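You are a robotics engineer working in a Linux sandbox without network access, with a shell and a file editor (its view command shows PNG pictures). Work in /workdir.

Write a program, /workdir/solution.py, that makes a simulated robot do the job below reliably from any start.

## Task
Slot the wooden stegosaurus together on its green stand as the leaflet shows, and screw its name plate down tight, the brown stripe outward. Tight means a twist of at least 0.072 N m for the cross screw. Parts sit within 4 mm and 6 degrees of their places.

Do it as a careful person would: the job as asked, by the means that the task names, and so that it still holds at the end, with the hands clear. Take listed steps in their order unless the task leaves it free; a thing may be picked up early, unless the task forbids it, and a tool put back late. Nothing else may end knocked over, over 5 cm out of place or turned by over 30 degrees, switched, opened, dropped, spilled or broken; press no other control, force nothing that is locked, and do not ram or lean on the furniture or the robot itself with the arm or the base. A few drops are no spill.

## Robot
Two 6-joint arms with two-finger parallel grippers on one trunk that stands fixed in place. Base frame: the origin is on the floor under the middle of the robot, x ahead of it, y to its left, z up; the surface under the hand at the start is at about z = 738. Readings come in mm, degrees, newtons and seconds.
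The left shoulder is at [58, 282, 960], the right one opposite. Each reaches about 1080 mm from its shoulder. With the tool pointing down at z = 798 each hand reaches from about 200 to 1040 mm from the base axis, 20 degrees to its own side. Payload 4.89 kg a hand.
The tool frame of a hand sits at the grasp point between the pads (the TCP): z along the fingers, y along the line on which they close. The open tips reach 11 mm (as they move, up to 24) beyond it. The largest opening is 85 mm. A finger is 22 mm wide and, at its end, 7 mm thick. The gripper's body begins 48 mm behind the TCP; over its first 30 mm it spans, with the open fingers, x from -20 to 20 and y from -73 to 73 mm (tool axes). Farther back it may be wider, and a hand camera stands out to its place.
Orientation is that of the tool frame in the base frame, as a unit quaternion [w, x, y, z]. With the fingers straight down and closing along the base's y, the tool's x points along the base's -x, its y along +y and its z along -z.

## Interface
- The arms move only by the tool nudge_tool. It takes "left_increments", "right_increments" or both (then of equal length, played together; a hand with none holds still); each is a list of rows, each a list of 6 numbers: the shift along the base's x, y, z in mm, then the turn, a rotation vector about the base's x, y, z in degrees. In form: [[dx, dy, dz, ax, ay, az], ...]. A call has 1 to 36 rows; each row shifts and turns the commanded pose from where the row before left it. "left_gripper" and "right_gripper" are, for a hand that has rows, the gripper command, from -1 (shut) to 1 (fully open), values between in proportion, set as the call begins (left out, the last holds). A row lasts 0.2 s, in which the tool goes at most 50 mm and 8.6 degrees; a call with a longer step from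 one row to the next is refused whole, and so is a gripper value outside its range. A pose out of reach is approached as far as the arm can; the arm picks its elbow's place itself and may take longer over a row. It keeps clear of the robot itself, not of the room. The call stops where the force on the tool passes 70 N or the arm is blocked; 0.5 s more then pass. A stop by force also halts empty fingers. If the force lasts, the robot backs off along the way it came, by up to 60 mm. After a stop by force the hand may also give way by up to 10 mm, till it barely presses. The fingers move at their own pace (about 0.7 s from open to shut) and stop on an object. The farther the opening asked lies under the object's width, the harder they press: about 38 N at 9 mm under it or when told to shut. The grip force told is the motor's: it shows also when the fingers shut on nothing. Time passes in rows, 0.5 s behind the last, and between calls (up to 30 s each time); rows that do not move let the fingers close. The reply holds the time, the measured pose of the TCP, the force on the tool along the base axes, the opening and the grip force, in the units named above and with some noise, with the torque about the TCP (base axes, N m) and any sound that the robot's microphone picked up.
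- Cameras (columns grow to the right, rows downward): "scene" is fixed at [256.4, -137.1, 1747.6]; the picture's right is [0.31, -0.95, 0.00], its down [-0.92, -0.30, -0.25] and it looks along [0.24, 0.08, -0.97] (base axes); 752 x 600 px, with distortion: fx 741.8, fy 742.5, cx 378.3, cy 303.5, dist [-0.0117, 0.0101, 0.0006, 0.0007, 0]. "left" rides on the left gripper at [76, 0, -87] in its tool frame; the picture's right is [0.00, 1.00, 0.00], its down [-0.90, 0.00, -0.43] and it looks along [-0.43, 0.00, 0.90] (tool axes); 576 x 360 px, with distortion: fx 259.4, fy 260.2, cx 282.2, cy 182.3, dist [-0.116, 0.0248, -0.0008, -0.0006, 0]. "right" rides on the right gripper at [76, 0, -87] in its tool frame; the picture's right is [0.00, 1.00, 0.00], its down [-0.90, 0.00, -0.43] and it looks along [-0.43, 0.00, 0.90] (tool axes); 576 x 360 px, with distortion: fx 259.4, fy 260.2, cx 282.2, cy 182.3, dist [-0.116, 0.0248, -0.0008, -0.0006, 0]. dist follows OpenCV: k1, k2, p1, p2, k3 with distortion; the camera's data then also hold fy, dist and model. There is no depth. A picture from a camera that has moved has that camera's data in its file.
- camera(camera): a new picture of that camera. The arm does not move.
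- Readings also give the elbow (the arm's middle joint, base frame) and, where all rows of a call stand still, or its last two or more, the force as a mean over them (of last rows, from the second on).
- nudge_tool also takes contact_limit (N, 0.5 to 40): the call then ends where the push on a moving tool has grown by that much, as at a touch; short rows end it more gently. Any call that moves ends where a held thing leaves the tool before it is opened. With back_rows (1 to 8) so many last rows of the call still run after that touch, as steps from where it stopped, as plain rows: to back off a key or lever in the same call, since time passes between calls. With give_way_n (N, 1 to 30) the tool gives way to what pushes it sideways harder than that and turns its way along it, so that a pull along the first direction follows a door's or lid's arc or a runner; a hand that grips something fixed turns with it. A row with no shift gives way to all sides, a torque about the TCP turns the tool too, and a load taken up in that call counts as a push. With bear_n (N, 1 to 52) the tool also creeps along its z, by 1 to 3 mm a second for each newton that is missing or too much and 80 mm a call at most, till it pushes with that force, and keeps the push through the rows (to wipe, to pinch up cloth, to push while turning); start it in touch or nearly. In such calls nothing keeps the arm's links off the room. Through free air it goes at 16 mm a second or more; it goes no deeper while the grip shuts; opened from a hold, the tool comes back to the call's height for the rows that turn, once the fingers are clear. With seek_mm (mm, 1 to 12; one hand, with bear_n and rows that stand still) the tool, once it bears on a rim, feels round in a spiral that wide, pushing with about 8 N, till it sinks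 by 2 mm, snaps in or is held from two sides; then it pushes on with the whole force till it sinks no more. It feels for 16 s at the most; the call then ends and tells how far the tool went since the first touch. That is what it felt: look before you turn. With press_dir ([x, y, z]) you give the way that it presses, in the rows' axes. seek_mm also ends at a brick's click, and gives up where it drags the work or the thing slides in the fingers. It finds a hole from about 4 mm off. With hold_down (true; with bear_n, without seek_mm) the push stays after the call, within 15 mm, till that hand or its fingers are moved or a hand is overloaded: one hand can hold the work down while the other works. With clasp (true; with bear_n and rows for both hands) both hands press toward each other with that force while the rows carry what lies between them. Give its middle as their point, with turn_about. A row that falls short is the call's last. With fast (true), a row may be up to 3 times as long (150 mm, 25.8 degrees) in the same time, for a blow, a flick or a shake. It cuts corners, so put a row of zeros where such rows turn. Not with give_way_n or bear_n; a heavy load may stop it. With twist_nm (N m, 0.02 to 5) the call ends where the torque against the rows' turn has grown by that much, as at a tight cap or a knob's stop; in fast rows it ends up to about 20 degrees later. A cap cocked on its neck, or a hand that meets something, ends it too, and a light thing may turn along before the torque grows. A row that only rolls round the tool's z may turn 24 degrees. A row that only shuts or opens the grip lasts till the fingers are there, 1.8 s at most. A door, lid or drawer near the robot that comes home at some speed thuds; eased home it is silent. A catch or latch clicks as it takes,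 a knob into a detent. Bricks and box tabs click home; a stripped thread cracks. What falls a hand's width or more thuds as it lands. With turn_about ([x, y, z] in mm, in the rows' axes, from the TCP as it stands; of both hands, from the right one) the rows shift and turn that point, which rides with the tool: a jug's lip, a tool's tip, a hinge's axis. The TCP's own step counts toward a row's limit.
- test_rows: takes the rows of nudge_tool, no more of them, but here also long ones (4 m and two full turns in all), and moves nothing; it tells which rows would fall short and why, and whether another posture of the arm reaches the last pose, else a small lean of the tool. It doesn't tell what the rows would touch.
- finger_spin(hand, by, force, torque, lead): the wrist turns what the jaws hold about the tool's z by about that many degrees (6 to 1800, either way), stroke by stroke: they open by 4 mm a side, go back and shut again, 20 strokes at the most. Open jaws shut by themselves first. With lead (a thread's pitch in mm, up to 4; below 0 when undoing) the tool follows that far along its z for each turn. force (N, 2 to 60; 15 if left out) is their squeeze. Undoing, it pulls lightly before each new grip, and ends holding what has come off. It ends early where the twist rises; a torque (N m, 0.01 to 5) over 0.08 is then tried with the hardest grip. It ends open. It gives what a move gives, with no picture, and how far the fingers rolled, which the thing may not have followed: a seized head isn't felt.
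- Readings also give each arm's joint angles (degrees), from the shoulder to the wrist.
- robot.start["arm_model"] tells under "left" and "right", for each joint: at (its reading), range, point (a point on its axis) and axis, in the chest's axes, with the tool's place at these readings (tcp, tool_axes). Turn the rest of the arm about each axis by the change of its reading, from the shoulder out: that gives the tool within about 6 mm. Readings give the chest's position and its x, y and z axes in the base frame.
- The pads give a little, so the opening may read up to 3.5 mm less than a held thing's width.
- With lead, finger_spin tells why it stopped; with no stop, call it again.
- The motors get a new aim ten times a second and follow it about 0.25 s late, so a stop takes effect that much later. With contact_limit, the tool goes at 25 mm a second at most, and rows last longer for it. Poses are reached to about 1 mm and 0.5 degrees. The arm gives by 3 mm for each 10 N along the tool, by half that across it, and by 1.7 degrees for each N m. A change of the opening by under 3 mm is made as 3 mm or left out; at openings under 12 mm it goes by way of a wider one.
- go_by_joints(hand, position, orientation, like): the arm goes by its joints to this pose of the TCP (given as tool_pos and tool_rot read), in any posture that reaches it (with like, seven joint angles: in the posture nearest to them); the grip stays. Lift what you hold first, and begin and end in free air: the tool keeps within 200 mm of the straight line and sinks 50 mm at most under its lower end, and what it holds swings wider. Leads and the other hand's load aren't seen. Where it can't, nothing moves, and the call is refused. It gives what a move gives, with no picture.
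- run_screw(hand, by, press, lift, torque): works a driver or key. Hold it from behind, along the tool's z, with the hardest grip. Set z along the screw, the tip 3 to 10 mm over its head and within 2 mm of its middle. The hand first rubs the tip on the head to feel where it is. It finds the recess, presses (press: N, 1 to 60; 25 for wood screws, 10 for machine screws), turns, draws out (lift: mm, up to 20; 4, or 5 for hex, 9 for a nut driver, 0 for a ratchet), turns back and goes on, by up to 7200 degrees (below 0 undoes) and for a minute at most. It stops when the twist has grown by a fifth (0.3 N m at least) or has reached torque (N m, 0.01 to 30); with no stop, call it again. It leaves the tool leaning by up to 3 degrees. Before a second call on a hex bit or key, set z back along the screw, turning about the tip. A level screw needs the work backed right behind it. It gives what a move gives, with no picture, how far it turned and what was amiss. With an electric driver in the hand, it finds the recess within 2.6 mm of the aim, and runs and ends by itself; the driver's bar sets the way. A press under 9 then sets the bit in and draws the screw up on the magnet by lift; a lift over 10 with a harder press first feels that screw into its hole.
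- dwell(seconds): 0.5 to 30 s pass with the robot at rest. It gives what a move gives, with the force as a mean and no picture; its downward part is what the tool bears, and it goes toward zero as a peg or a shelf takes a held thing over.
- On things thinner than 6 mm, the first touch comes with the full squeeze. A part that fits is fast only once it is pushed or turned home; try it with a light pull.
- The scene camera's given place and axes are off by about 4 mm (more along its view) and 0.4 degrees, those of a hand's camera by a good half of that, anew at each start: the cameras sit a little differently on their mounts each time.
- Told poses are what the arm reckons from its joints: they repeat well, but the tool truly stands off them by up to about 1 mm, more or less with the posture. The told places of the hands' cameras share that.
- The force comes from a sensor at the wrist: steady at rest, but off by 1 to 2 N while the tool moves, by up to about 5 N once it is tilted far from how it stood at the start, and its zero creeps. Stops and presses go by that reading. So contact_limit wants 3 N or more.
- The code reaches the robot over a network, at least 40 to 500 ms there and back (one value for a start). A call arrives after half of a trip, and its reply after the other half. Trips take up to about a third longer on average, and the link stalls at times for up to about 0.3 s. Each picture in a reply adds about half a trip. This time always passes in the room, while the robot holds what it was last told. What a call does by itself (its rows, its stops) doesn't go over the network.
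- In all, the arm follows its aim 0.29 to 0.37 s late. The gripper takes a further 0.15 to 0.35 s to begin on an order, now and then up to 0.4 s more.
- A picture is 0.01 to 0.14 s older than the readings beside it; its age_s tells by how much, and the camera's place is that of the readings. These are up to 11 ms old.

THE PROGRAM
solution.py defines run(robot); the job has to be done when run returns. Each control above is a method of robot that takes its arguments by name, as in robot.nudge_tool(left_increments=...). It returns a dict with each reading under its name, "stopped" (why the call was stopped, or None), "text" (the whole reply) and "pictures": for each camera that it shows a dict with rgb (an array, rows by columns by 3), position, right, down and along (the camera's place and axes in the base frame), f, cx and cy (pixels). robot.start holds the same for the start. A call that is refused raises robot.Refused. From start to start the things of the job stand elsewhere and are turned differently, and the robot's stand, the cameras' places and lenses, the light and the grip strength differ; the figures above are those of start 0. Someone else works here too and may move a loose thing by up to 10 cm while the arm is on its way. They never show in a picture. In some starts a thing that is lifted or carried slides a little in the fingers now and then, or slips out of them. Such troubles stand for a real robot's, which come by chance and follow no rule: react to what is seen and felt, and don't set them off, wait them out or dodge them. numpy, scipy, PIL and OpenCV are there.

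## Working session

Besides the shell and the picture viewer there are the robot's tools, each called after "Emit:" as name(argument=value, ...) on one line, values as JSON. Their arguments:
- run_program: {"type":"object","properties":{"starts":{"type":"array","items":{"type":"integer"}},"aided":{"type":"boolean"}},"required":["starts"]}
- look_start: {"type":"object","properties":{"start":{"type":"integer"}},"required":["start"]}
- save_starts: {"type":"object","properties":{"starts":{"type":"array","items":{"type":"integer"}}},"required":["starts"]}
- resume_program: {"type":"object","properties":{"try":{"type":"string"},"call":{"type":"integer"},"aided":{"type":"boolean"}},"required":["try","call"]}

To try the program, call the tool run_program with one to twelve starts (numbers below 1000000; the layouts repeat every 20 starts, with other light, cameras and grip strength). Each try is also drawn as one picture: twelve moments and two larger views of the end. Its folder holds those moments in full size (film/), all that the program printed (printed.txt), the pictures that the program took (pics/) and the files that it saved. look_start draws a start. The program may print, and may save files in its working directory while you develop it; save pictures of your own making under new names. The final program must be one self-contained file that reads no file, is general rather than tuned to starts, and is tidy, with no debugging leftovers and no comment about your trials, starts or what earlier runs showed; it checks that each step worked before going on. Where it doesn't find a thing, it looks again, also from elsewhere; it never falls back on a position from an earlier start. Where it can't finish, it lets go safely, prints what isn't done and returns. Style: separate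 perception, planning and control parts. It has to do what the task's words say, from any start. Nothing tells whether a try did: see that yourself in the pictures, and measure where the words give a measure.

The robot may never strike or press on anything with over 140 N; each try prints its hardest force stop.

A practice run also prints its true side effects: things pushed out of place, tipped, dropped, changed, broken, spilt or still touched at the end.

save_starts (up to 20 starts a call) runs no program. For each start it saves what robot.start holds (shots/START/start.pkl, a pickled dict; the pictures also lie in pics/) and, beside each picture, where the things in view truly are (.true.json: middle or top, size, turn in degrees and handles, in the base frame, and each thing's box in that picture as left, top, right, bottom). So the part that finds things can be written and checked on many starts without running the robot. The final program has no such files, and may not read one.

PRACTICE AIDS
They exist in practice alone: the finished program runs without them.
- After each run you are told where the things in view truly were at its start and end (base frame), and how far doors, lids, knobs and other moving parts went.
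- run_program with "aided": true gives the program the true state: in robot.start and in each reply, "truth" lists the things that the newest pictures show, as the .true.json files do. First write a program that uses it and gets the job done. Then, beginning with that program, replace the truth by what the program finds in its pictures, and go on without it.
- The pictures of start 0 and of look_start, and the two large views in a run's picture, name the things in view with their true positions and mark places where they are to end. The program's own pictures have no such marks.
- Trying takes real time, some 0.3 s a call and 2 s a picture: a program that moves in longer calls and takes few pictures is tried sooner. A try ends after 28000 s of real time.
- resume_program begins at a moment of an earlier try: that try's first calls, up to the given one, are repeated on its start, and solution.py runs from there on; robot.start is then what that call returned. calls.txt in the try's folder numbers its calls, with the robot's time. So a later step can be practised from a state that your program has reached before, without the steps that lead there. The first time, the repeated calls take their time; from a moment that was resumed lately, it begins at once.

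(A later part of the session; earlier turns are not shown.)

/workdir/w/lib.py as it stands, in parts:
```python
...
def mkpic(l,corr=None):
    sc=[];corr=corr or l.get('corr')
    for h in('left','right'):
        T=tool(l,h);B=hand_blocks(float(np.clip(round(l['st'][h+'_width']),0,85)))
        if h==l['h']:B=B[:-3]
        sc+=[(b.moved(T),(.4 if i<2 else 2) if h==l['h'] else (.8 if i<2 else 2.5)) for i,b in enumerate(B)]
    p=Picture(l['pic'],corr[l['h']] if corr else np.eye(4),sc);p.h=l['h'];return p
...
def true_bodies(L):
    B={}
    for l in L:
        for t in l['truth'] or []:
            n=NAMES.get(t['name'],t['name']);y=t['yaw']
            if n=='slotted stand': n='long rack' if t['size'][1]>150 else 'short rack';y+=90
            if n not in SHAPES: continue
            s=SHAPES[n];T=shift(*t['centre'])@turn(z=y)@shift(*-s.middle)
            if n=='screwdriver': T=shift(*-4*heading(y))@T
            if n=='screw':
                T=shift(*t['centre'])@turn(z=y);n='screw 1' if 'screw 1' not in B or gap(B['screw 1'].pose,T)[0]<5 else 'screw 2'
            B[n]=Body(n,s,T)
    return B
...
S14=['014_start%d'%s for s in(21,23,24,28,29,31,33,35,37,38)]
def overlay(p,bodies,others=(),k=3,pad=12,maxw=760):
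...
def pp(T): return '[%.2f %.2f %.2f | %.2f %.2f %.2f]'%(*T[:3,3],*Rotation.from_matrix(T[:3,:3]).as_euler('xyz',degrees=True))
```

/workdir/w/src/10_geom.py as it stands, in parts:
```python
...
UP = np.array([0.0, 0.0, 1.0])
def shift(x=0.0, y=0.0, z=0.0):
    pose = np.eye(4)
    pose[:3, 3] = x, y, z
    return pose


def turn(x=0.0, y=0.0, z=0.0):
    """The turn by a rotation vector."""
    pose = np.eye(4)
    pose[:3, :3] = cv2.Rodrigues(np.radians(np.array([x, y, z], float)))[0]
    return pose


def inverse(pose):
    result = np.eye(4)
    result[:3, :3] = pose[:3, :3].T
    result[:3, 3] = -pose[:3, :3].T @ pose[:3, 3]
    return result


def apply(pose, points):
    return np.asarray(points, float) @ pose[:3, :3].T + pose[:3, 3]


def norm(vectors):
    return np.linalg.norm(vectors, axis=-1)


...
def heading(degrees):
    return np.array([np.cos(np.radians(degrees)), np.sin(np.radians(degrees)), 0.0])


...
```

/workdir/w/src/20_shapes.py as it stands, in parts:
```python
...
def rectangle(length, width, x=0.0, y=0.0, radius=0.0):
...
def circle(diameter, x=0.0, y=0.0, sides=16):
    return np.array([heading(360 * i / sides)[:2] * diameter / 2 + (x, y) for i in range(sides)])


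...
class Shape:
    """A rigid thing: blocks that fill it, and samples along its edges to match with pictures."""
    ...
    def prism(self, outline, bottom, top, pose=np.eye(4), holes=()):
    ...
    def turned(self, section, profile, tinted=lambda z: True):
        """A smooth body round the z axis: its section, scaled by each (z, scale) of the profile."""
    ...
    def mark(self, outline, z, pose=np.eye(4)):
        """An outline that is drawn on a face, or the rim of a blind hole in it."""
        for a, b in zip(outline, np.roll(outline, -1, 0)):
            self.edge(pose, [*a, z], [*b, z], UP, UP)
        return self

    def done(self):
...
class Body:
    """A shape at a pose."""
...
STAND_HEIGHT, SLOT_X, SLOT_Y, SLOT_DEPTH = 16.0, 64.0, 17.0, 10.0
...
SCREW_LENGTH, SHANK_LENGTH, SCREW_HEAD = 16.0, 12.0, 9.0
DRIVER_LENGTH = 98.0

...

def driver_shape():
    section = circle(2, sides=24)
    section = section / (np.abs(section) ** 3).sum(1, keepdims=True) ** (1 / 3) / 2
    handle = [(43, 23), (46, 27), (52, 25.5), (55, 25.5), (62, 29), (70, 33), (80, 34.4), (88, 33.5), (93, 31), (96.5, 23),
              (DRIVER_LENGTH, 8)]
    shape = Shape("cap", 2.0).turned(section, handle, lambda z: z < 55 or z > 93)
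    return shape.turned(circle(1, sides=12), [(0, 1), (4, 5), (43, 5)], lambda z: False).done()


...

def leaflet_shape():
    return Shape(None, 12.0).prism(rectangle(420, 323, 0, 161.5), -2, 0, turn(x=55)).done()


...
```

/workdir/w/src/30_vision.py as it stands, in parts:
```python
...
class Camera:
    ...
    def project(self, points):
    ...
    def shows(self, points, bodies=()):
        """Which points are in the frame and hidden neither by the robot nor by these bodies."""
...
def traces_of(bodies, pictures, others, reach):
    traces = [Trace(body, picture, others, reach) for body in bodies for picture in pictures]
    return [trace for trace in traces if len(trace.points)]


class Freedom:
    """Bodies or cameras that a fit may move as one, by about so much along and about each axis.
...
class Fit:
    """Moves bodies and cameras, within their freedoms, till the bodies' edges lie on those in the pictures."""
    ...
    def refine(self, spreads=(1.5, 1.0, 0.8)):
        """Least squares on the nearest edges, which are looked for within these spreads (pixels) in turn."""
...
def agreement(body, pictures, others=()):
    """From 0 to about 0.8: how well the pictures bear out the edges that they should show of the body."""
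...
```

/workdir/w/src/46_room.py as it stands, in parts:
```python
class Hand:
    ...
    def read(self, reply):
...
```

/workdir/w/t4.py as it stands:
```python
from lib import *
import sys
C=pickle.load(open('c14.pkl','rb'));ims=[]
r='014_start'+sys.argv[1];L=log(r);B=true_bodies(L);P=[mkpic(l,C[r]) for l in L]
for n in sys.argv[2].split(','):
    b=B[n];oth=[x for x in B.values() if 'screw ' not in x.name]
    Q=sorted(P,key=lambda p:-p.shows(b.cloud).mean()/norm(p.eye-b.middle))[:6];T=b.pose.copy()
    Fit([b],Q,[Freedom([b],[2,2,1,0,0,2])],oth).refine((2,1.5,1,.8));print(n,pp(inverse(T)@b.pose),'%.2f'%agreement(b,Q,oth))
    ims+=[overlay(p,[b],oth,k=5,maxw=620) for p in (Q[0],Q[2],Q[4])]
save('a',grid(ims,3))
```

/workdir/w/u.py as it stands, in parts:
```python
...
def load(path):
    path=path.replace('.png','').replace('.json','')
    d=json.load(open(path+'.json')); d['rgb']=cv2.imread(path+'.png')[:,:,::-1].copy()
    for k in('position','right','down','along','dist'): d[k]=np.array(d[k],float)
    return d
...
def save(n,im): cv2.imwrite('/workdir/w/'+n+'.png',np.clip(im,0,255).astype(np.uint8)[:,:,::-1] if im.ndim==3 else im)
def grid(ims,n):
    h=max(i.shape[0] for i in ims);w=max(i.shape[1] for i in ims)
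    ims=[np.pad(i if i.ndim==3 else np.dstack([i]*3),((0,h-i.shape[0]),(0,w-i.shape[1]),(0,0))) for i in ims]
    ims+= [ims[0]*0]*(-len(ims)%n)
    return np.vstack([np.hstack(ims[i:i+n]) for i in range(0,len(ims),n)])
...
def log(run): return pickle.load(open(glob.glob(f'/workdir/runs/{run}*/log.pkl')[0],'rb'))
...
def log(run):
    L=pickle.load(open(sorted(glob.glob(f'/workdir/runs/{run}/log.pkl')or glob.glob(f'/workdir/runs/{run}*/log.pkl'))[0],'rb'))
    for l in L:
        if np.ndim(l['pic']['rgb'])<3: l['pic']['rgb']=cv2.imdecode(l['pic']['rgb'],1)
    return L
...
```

View /workdir/w/a.png

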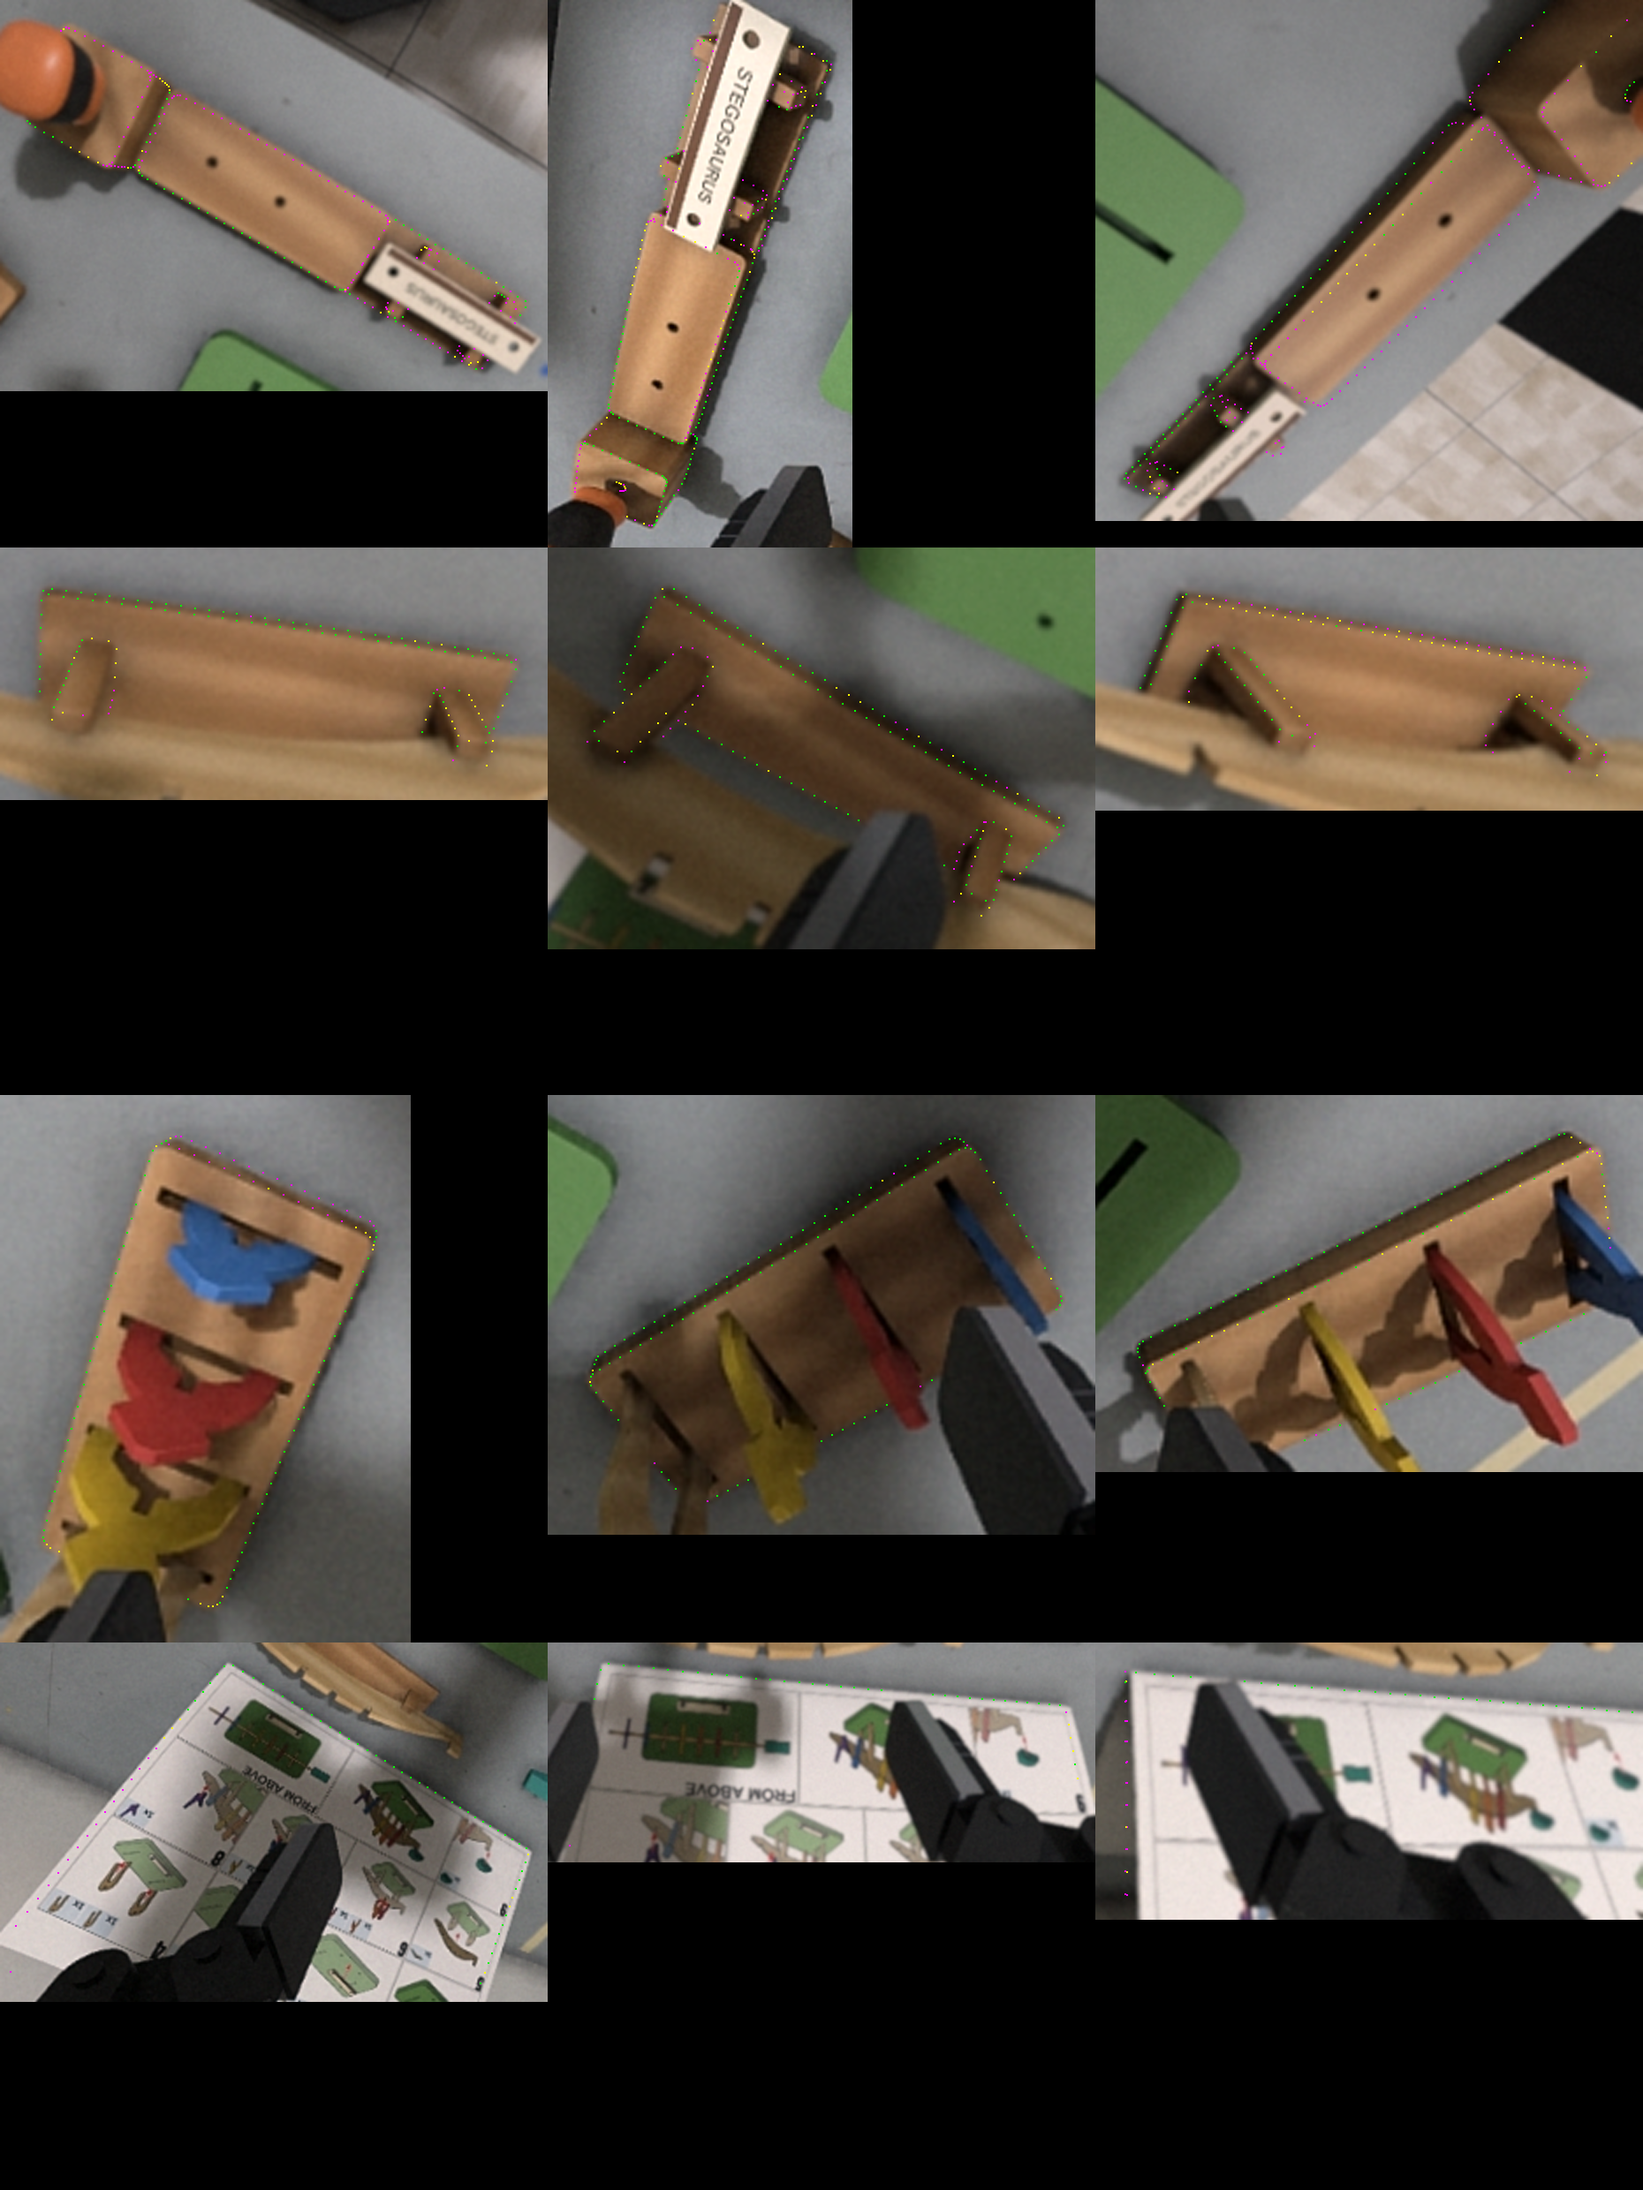

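```bash
cd /workdir/w; cat > opt.py <<'E'
from lib import *
def dataset(n,runs=S14[:6],k=5):
    C=pickle.load(open('c14.pkl','rb'));D=[]
    for r in runs:
        L=log(r);B=true_bodies(L);b=B[n];oth=[x for x in B.values() if 'screw ' not in x.name and x is not b]
        for h in('left','right'):
            P=[mkpic(l,C[r]) for l in L if l['h']==h]
            Q=[p for p in sorted(P,key=lambda p:-p.shows(b.cloud,oth).mean()/norm(p.eye-b.middle))[:k] if p.shows(b.cloud,oth).mean()>.4]
            if len(Q)>=3: D.append((Body(n,b.shape,b.pose.copy()),Q,oth))
    return D
def score(D,shape):
    s=[]
    for b,Q,oth in D:
        b.shape=shape; s.append(agreement(b,Q,oth))
    return np.mean(s)
def optimise(D,make,p,spread=[1,1,.3,0,0,1],rounds=(1,.5,.3),keys=None):
    for st in rounds:
        sh=make(p)
        for b,Q,oth in D: b.shape=sh;Fit([b],Q,[Freedom([b],spread)],oth).refine((1.5,1,.8))
        for k in keys or list(p):
            d=np.array([-2,-1,0,1,2])*st;s=np.array([score(D,make({**p,k:p[k]+x})) for x in d]);i=s.argmax()
            x=d[i]+(st*.5*(s[i+1]-s[i-1])/max(2*s[i]-s[i-1]-s[i+1],1e-9) if 0<i<4 else 0)
            p[k]=round(float(p[k]+x),2)
        print('%.3f'%score(D,make(p)),p,flush=True)
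    return p
E
cat > t5.py <<'E'
from opt import *
def make(p):
    shape = Shape("beech", 4.0).prism(rectangle(p['a1']-p['a0'], p['aw'], (p['a1']+p['a0'])/2), 0, p['ah'])
    for x in (p['p0'],p['p1']):
        for y in(-p['py'],p['py']): shape.prism(rectangle(p['pl'], p['pw'], x,y), 4, p['ph'])
    shape.prism(rectangle(p['b1']-p['b0'], p['bw'], (p['b1']+p['b0'])/2, radius=4), 0, p['bh']).prism(rectangle(p['cl'], p['cw'], p['cx'], radius=4), 0, p['ch'])
    shape.mark(circle(5,p['h0']),p['bh']).mark(circle(5,p['h1']),p['bh'])
    return shape.done()
D=dataset('fittings stand',S14[:5],4);T0=[b.pose.copy() for b,_,_ in D]
p=optimise(D,make,dict(a0=-136,a1=-46,aw=46,ah=4,p0=-122,p1=-70,py=15.5,pl=6,pw=6,ph=23,b0=-42,b1=80,bw=41,bh=15,cl=47,cw=47,cx=111,ch=35,h0=11,h1=50),spread=[.3,.3,.1,0,0,.5],rounds=(1,.6,.4))
print(np.mean([(inverse(T)@b.pose)[:3,3] for T,(b,_,_) in zip(T0,D)],0))
for r in S14[:4]:
    B=true_bodies(log(r));print([pp(inverse(B['fittings stand'].pose)@B[n].pose) for n in('name plate','screwdriver')],pp(inverse(B['backbone rest'].pose)@B['backbone'].pose))
E
time python t5.py; sed -i 's/k=5,maxw=620/k=6,maxw=480/' t4.py; python t4.py 21 "head,screwdriver,backbone"
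```

```text
0.325 {'a0': -136.04, 'a1': -48.0, 'aw': 45.73, 'ah': 3.61, 'p0': -121.05, 'p1': -71.33, 'py': 15.91, 'pl': 8.0, 'pw': 7.16, 'ph': 21.0, 'b0': -44.0, 'b1': 82.0, 'bw': 43.0, 'bh': 14.28, 'cl': 49.0, 'cw': 47.31, 'cx': 110.8, 'ch': 34.94, 'h0': 9.0, 'h1': 48.0}
0.383 {'a0': -135.8, 'a1': -48.41, 'aw': 45.51, 'ah': 3.27, 'p0': -121.32, 'p1': -71.5, 'py': 15.92, 'pl': 7.87, 'pw': 7.23, 'ph': 19.8, 'b0': -45.2, 'b1': 82.69, 'bw': 44.2, 'bh': 13.08, 'cl': 49.59, 'cw': 47.83, 'cx': 110.97, 'ch': 35.08, 'h0': 7.8, 'h1': 48.07}
0.454 {'a0': -135.86, 'a1': -48.5, 'aw': 45.22, 'ah': 3.06, 'p0': -121.38, 'p1': -71.44, 'py': 15.91, 'pl': 7.92, 'pw': 7.2, 'ph': 19.31, 'b0': -46.0, 'b1': 83.16, 'bw': 45.0, 'bh': 12.28, 'cl': 50.39, 'cw': 48.63, 'cx': 111.05, 'ch': 35.32, 'h0': 8.32, 'h1': 48.36}
[-0.04  0.28 -0.01]
['[-97.06 -1.04 20.00 | 0.00 0.00 0.00]', '[110.93 -1.12 3.00 | 0.00 0.00 176.00]'] [0.53 -0.47 11.73 | 0.00 0.00 0.00]
['[-96.58 -0.65 20.00 | 0.00 0.00 0.00]', '[111.56 -0.05 3.00 | 0.00 0.00 176.00]'] [-0.35 -0.06 11.73 | 0.00 0.00 0.00]
['[-96.63 -0.32 20.00 | 0.00 0.00 0.00]', '[111.03 -2.38 3.00 | 0.00 0.00 176.00]'] [0.62 0.71 12.73 | 0.00 0.00 0.00]
['[-96.22 0.33 20.00 | 0.00 0.00 0.00]', '[110.87 -0.40 3.00 | 0.00 0.00 176.00]'] [-0.05 -0.47 12.73 | 0.00 0.00 0.00]
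head [0.19 -0.40 -0.51 | 0.00 0.00 -0.38] 0.53
screwdriver [-0.72 -0.17 0.43 | 0.00 0.00 0.33] 0.28
backbone [-0.17 0.07 0.34 | 0.00 0.00 0.66] 0.48
real	1m11.588s
user	1m11.255s
sys	0m0.122s
```

View /workdir/w/a.png

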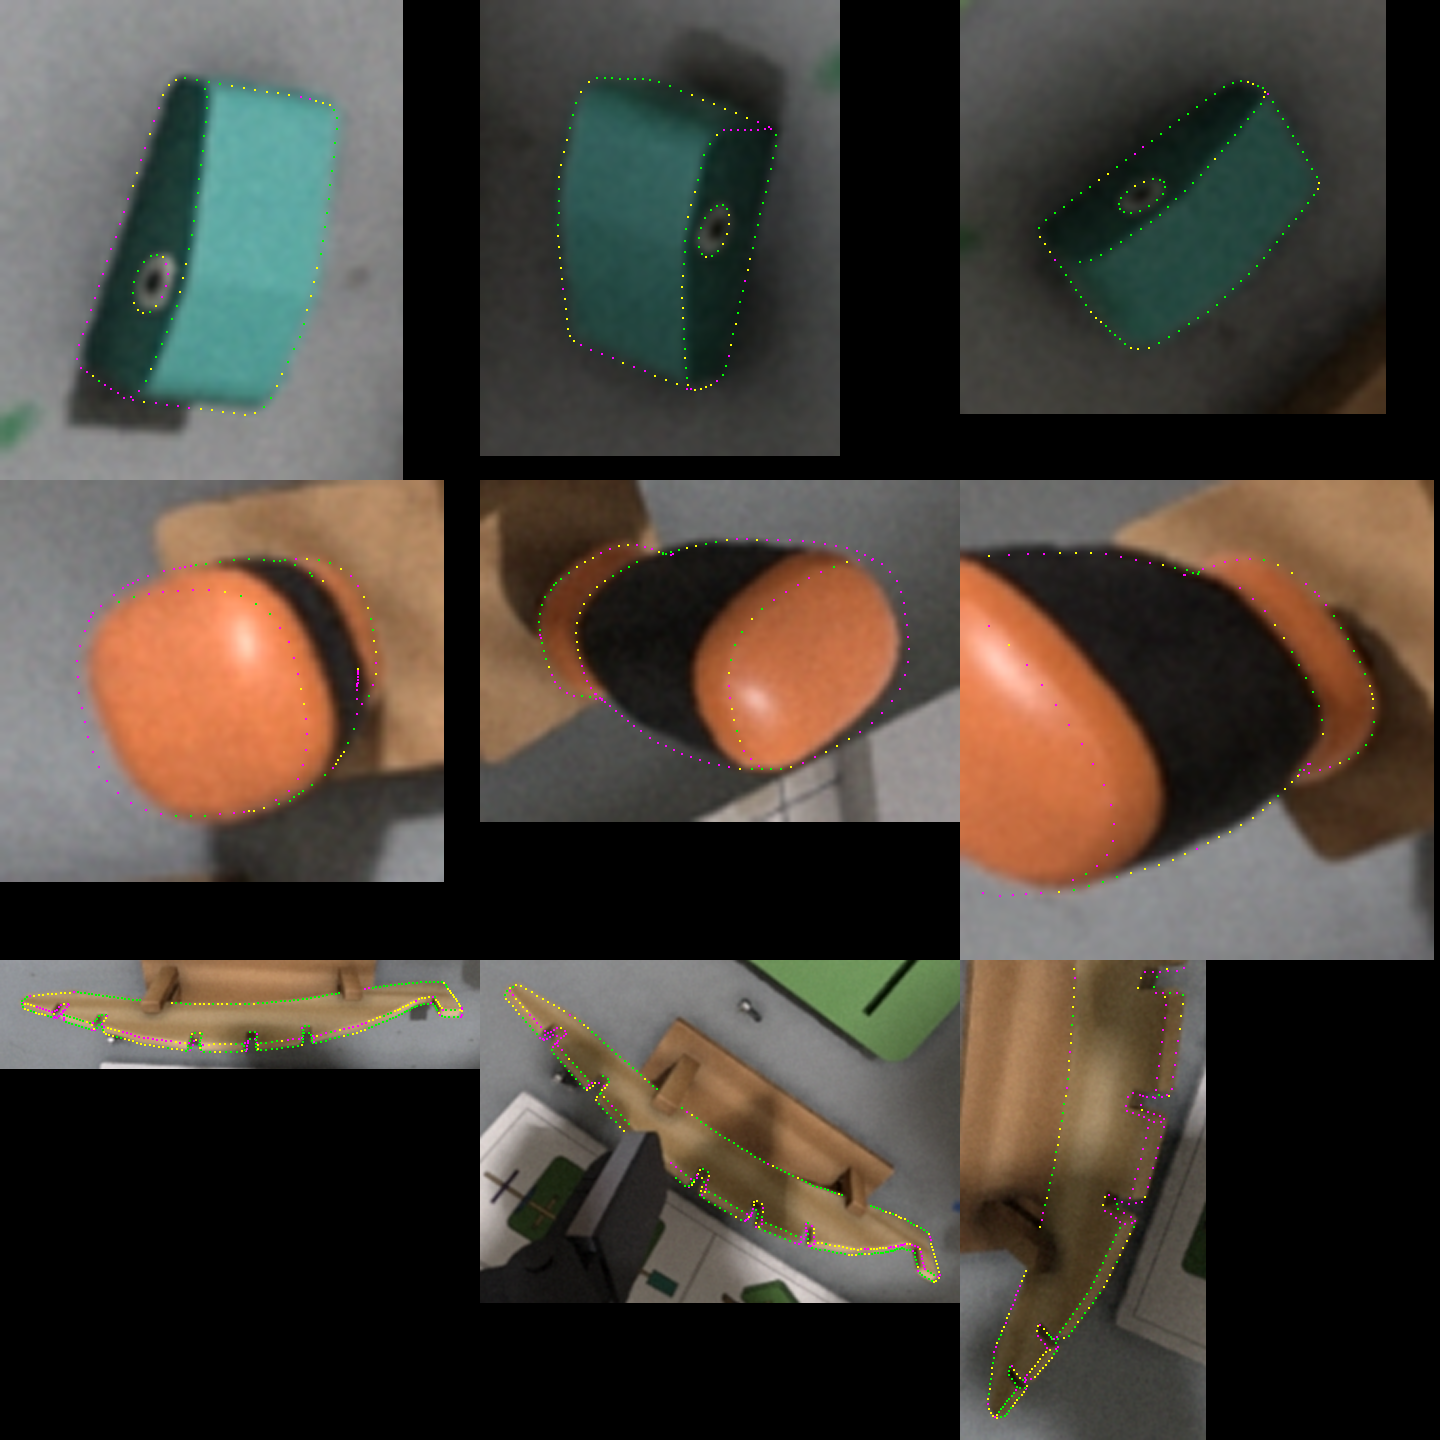

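```bash
cd /workdir/w; cat > t6.py <<'E'
from opt import *
def make(p):
    section = circle(2, sides=24); e=p['e']/3
    section = section / (np.abs(section) ** e).sum(1, keepdims=True) ** (1 / e) / 2*(1+p['oval']/70,1-p['oval']/70)
    section=section@turn(z=p['rot']*6)[:2,:2].T
    handle = [(p['z0'], p['d0']), (p['z0']+3, p['d1']), (p['zb'], p['d2']), (62, p['d3']), (70, p['d4']), (80, p['d5']), (p['zc'], p['d6']), (p['zt']-3.5, p['d7']),(p['zt']-1.3, p['d8']), (p['zt'], 8)]
    shape = Shape("cap", 2.0).turned(section, handle, lambda z: z < p['zb'] or z > p['zc'])
    return shape.turned(circle(1, sides=12), [(0, 1), (4, 5), (p['z0'], 5)], lambda z: False).done()
D=dataset('screwdriver',S14[:8],5);print(len(D))
C=pickle.load(open('c6.pkl','rb'));L=log('007');B=true_bodies(L[15:20]);D+=[(B['screwdriver'],[mkpic(l,C) for l in L[15:18]],[B['fittings stand']])]
T0=[b.pose.copy() for b,_,_ in D]
p=optimise(D,make,dict(zc=89,rot=0,oval=0,e=9,z0=43,zb=55,zt=97,d0=23,d1=27,d2=25.5,d3=29,d4=33,d5=34.4,d6=33,d7=28,d8=20),spread=[1,1,.2,.7,.7,.3],rounds=(1,1,.6,.4))
for T,(b,Q,o) in zip(T0,D): print(pp(inverse(T)@b.pose),'%.2f'%agreement(b,Q,o))
save('a',grid([overlay(q,[b],o,k=4,maxw=330) for b,Q,o in D[-4:] for q in Q[:3]],6))
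E
sed -i "s/dict(a0=-136.*h1=50)/dict(a0=-136,a1=-48.5,aw=45,ah=3,p0=-121.4,p1=-71.4,py=16,pl=8,pw=7.2,ph=22,b0=-46,b1=83,bw=46,bh=12,cl=50,cw=49,cx=111,ch=35.3,h0=8.3,h1=48.3)/; s/rounds=(1,.6,.4)/rounds=(.7,.4)/; /^for r in S14/,\$d" t5.py; (OMP_NUM_THREADS=1 python t5.py > t5.out &) ; OMP_NUM_THREADS=1 python t6.py; cat t5.out
```

```text
13
0.424 {'zc': 87.0, 'rot': 2.0, 'oval': -1.42, 'e': 7.0, 'z0': 42.84, 'zb': 55.78, 'zt': 96.74, 'd0': 22.73, 'd1': 27.2, 'd2': 25.44, 'd3': 30.02, 'd4': 32.53, 'd5': 33.56, 'd6': 33.76, 'd7': 28.3, 'd8': 18.0}
0.484 {'zc': 87.39, 'rot': 2.45, 'oval': -1.77, 'e': 7.27, 'z0': 43.05, 'zb': 55.94, 'zt': 96.14, 'd0': 22.51, 'd1': 27.17, 'd2': 25.32, 'd3': 29.93, 'd4': 32.29, 'd5': 33.18, 'd6': 33.67, 'd7': 28.69, 'd8': 16.0}
0.498 {'zc': 87.45, 'rot': 2.46, 'oval': -1.81, 'e': 7.47, 'z0': 43.16, 'zb': 56.0, 'zt': 95.93, 'd0': 22.33, 'd1': 27.18, 'd2': 25.21, 'd3': 29.82, 'd4': 32.17, 'd5': 33.1, 'd6': 33.53, 'd7': 28.82, 'd8': 14.8}
0.506 {'zc': 87.47, 'rot': 2.51, 'oval': -1.8, 'e': 7.61, 'z0': 43.25, 'zb': 56.03, 'zt': 95.78, 'd0': 22.64, 'd1': 27.1, 'd2': 25.17, 'd3': 29.73, 'd4': 32.09, 'd5': 32.93, 'd6': 33.43, 'd7': 28.99, 'd8': 14.0}
[-0.54 -0.54 0.10 | -0.75 0.33 0.00] 0.58
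[-0.18 -0.94 0.19 | -0.56 -0.29 0.01] 0.51
[0.41 -0.89 -0.10 | -0.43 0.09 0.00] 0.59
[0.08 -0.31 0.19 | -0.23 -0.32 0.01] 0.45
[0.11 -0.98 -0.02 | 0.05 0.27 0.00] 0.42
[0.04 -0.97 -0.07 | -0.84 -0.17 -0.01] 0.59
[0.15 -0.29 0.05 | -0.24 0.12 -0.00] 0.46
[0.31 -0.61 -0.03 | -0.90 0.61 0.01] 0.53
[-0.53 -0.75 0.03 | -0.33 -0.33 -0.01] 0.56
[0.94 -1.63 -0.03 | -0.79 -0.02 0.03] 0.62
[1.35 -1.86 0.13 | -0.54 0.26 -0.01] 0.50
[0.63 -1.16 -0.18 | -0.56 0.04 0.01] 0.56
[0.29 -2.01 -0.09 | -1.06 0.16 -0.01] 0.58
[0.17 -0.30 -0.00 | 0.36 0.10 0.00] 0.14
0.504 {'a0': -135.99, 'a1': -47.1, 'aw': 45.24, 'ah': 4.4, 'p0': -121.44, 'p1': -71.67, 'py': 15.48, 'pl': 8.12, 'pw': 7.32, 'ph': 20.6, 'b0': -47.4, 'b1': 83.47, 'bw': 45.95, 'bh': 11.9, 'cl': 50.17, 'cw': 49.6, 'cx': 110.96, 'ch': 35.2, 'h0': 8.32, 'h1': 48.35}
0.526 {'a0': -135.94, 'a1': -46.3, 'aw': 45.4, 'ah': 4.4, 'p0': -121.59, 'p1': -71.68, 'py': 15.74, 'pl': 8.07, 'pw': 7.75, 'ph': 19.8, 'b0': -46.82, 'b1': 83.54, 'bw': 46.03, 'bh': 11.86, 'cl': 49.98, 'cw': 49.67, 'cx': 110.93, 'ch': 35.13, 'h0': 8.26, 'h1': 48.29}
[ 0.13 -0.01 -0.01]
```

View /workdir/w/a.png

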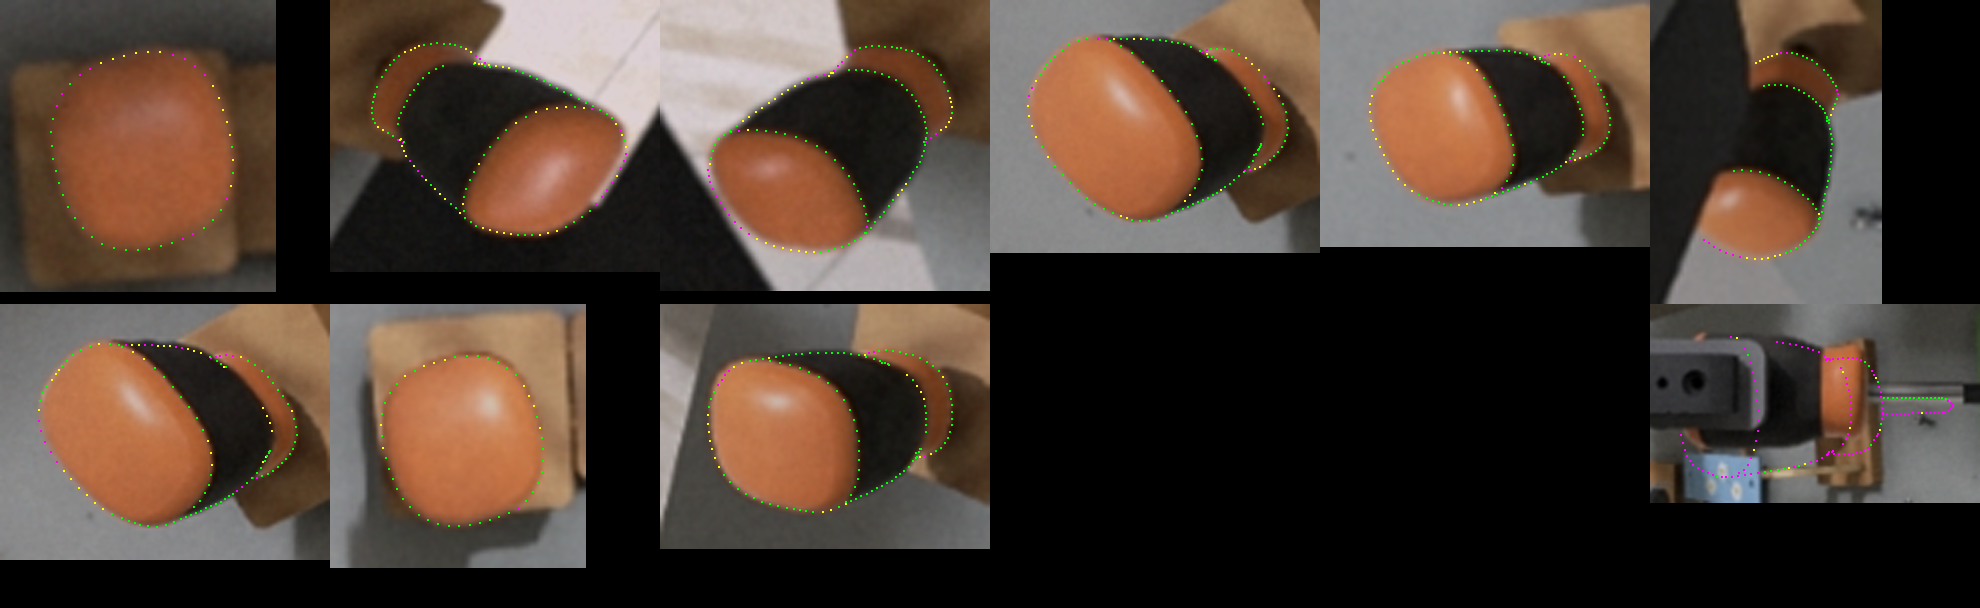

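```bash
cd /workdir/w; python - <<'E'
s=open('src/20_shapes.py').read()
a=s.index('def driver_shape');b=s.index('def leaflet_shape')
s=s[:a]+'''def with_blade(shape):
    return shape.turned(circle(1, sides=12), [(0, 1), (4, 5), (43, 5)], lambda z: False).done()


def driver_shape():
    section = circle(2, sides=24)
    section = section / (np.abs(section) ** 2.55).sum(1, keepdims=True) ** (1 / 2.55) * (0.487, 0.513)
    handle = [(43.2, 22.6), (46.2, 27.1), (56, 25.2), (62, 29.7), (70, 32.1), (80, 33.2), (87.5, 33.4), (92.3, 29), (95, 17),
              (DRIVER_LENGTH, 8)]
    return with_blade(Shape("cap", 2.0).turned(section, handle, lambda z: z < 56 or z > 87.5))


RACK_PITCH, RACK_FLOOR, REST_FLOOR, PLATE_SHELF = 46.0, 4.0, 12.0, 20.0
DRIVER_X, DRIVER_FLOOR, DRIVER_RIM = 111.0, 3.0, 35.2
SPARE_HOLES = (8.3, 48.3)


def rack_shape(slots):
    return Shape("beech", 5.0).prism(rectangle(RACK_PITCH * slots - 16, 74, radius=5), 0, 14).done()


def rest_shape():
    shape = Shape("beech", 5.0).prism(rectangle(170, 50), 0, 6)
    return shape.prism(rectangle(12, 22, -SLOT_X), 6, 44).prism(rectangle(12, 22, SLOT_X), 6, 61).done()


def fittings_shape():
    shape = Shape("beech", 4.0).prism(rectangle(89, 46, -91.5), 0, 4).prism(rectangle(130, 46, 18.3, radius=4), 0, 12)
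    for x, y in itertools.product((-121.6, -71.6), (-15.7, 15.7)):
        shape.prism(rectangle(8, 8, x, y), 4, 21)
    for x in SPARE_HOLES:
        shape.mark(circle(5, x), 12)
    return shape.prism(rectangle(50, 50, DRIVER_X, radius=4), 0, DRIVER_RIM).mark(circle(7, DRIVER_X), DRIVER_RIM).done()


'''+s[b:]
s=s.replace('DRIVER_LENGTH = 98.0','DRIVER_LENGTH = 96.0').replace('rectangle(420, 323, 0, 161.5), -2, 0, turn(x=55)','rectangle(420, 327, 0, 163.5), -2, 0, turn(x=54)')
open('src/20_shapes.py','w').write(s)
s=open('lib.py').read().replace("T=shift(*-4*heading(y))@T","T=shift(*-4*heading(y)-UP)@T@turn(z=15)");open('lib.py','w').write(s)
E
cat > t7.py <<'E'
from lib import *
import collections
C=pickle.load(open('c14.pkl','rb'));V=collections.defaultdict(list)
for r in S14:
    L=log(r);B=true_bodies(L);oth=[x for x in B.values() if 'screw ' not in x.name]
    for l in L[::2]:
        p=mkpic(l,C[r]);hsv=cv2.cvtColor(cv2.GaussianBlur(p.rgb,(0,0),.7),cv2.COLOR_RGB2HSV)
        for b in oth:
            pts=apply(b.pose,b.shape.faces if b.name!='screwdriver' else b.shape.points[b.shape.points[:,2]>90]+[0,0,.5]);px=p.project(pts[p.shows(pts,oth)])
            tr=traces_of(oth,[p],oth,1) if b is oth[0] else tr
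            if len(px)<5: continue
            px=px[cdist(px,np.vstack([t.pixels for t in tr])).min(1)>2.5]
            if len(px)<5: continue
            v=hsv[np.int32(px[:,1]+.5),np.int32(px[:,0]+.5)];v[:,0]=(v[:,0]+40)%360-40;V[b.name].append(v[np.random.choice(len(v),30)])
for n,v in V.items():
    v=np.vstack(v);q=np.percentile(v,[3,15,50,85,97],axis=0);print('%15s'%n,len(v)//30,'H',q[:,0].round(0),'S',q[:,1],'V',q[:,2].round())
E
python t7.py
```

```text
          stand 100 H [ 94.  98. 100. 102. 104.] S [0.35 0.37 0.39 0.41 0.48] V [ 76. 126. 143. 160. 180.]
      tall legs 36 H [31. 32. 34. 35. 38.] S [0.36 0.38 0.41 0.46 0.51] V [ 77.  99. 149. 178. 191.]
        red rib 45 H [ 2.  3.  4.  9. 16.] S [0.59 0.66 0.7  0.75 0.79] V [ 56.  70. 104. 143. 165.]
     orange rib 46 H [23. 24. 25. 26. 27.] S [0.68 0.73 0.76 0.78 0.81] V [ 78. 104. 165. 193. 214.]
     yellow rib 44 H [38. 41. 45. 46. 47.] S [0.68 0.73 0.76 0.8  0.83] V [ 68.  85. 136. 177. 190.]
    tail spikes 50 H [-36.   4. 271. 293. 317.] S [0.29 0.36 0.46 0.5  0.53] V [ 33.  47. 100. 125. 144.]
       backbone 83 H [32. 33. 34. 37. 39.] S [0.37 0.39 0.43 0.49 0.55] V [ 69.  82. 150. 168. 191.]
     name plate 68 H [18. 23. 30. 35. 41.] S [0.05 0.08 0.12 0.15 0.23] V [108. 174. 205. 231. 262.]
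    screwdriver 46 H [17. 19. 20. 22. 24.] S [0.42 0.56 0.63 0.67 0.69] V [130. 163. 196. 225. 243.]
 fittings stand 70 H [25. 26. 28. 29. 31.] S [0.34 0.41 0.46 0.55 0.63] V [ 40.  81. 163. 185. 202.]
  backbone rest 99 H [27. 27. 28. 29. 30.] S [0.46 0.48 0.51 0.55 0.59] V [ 67.  93. 146. 169. 186.]
      long rack 70 H [24. 26. 28. 29. 31.] S [0.43 0.45 0.5  0.58 0.63] V [ 55.  72. 117. 173. 195.]
        leaflet 70 H [-26.   1.  29.  97. 301.] S [0.02 0.03 0.09 0.4  0.51] V [ 47.  91. 156. 216. 238.]
     short rack 71 H [24. 26. 28. 28. 30.] S [0.43 0.47 0.51 0.58 0.63] V [ 58.  79. 130. 164. 189.]
           head 30 H [158. 162. 169. 174. 176.] S [0.31 0.44 0.51 0.55 0.59] V [25. 33. 46. 69. 92.]
     short legs 45 H [30. 32. 33. 34. 36.] S [0.36 0.39 0.42 0.5  0.59] V [ 56.  83. 143. 172. 194.]
       blue rib 42 H [  6. 216. 219. 227. 251.] S [0.12 0.25 0.46 0.61 0.64] V [ 29.  45.  68. 146. 170.]
```

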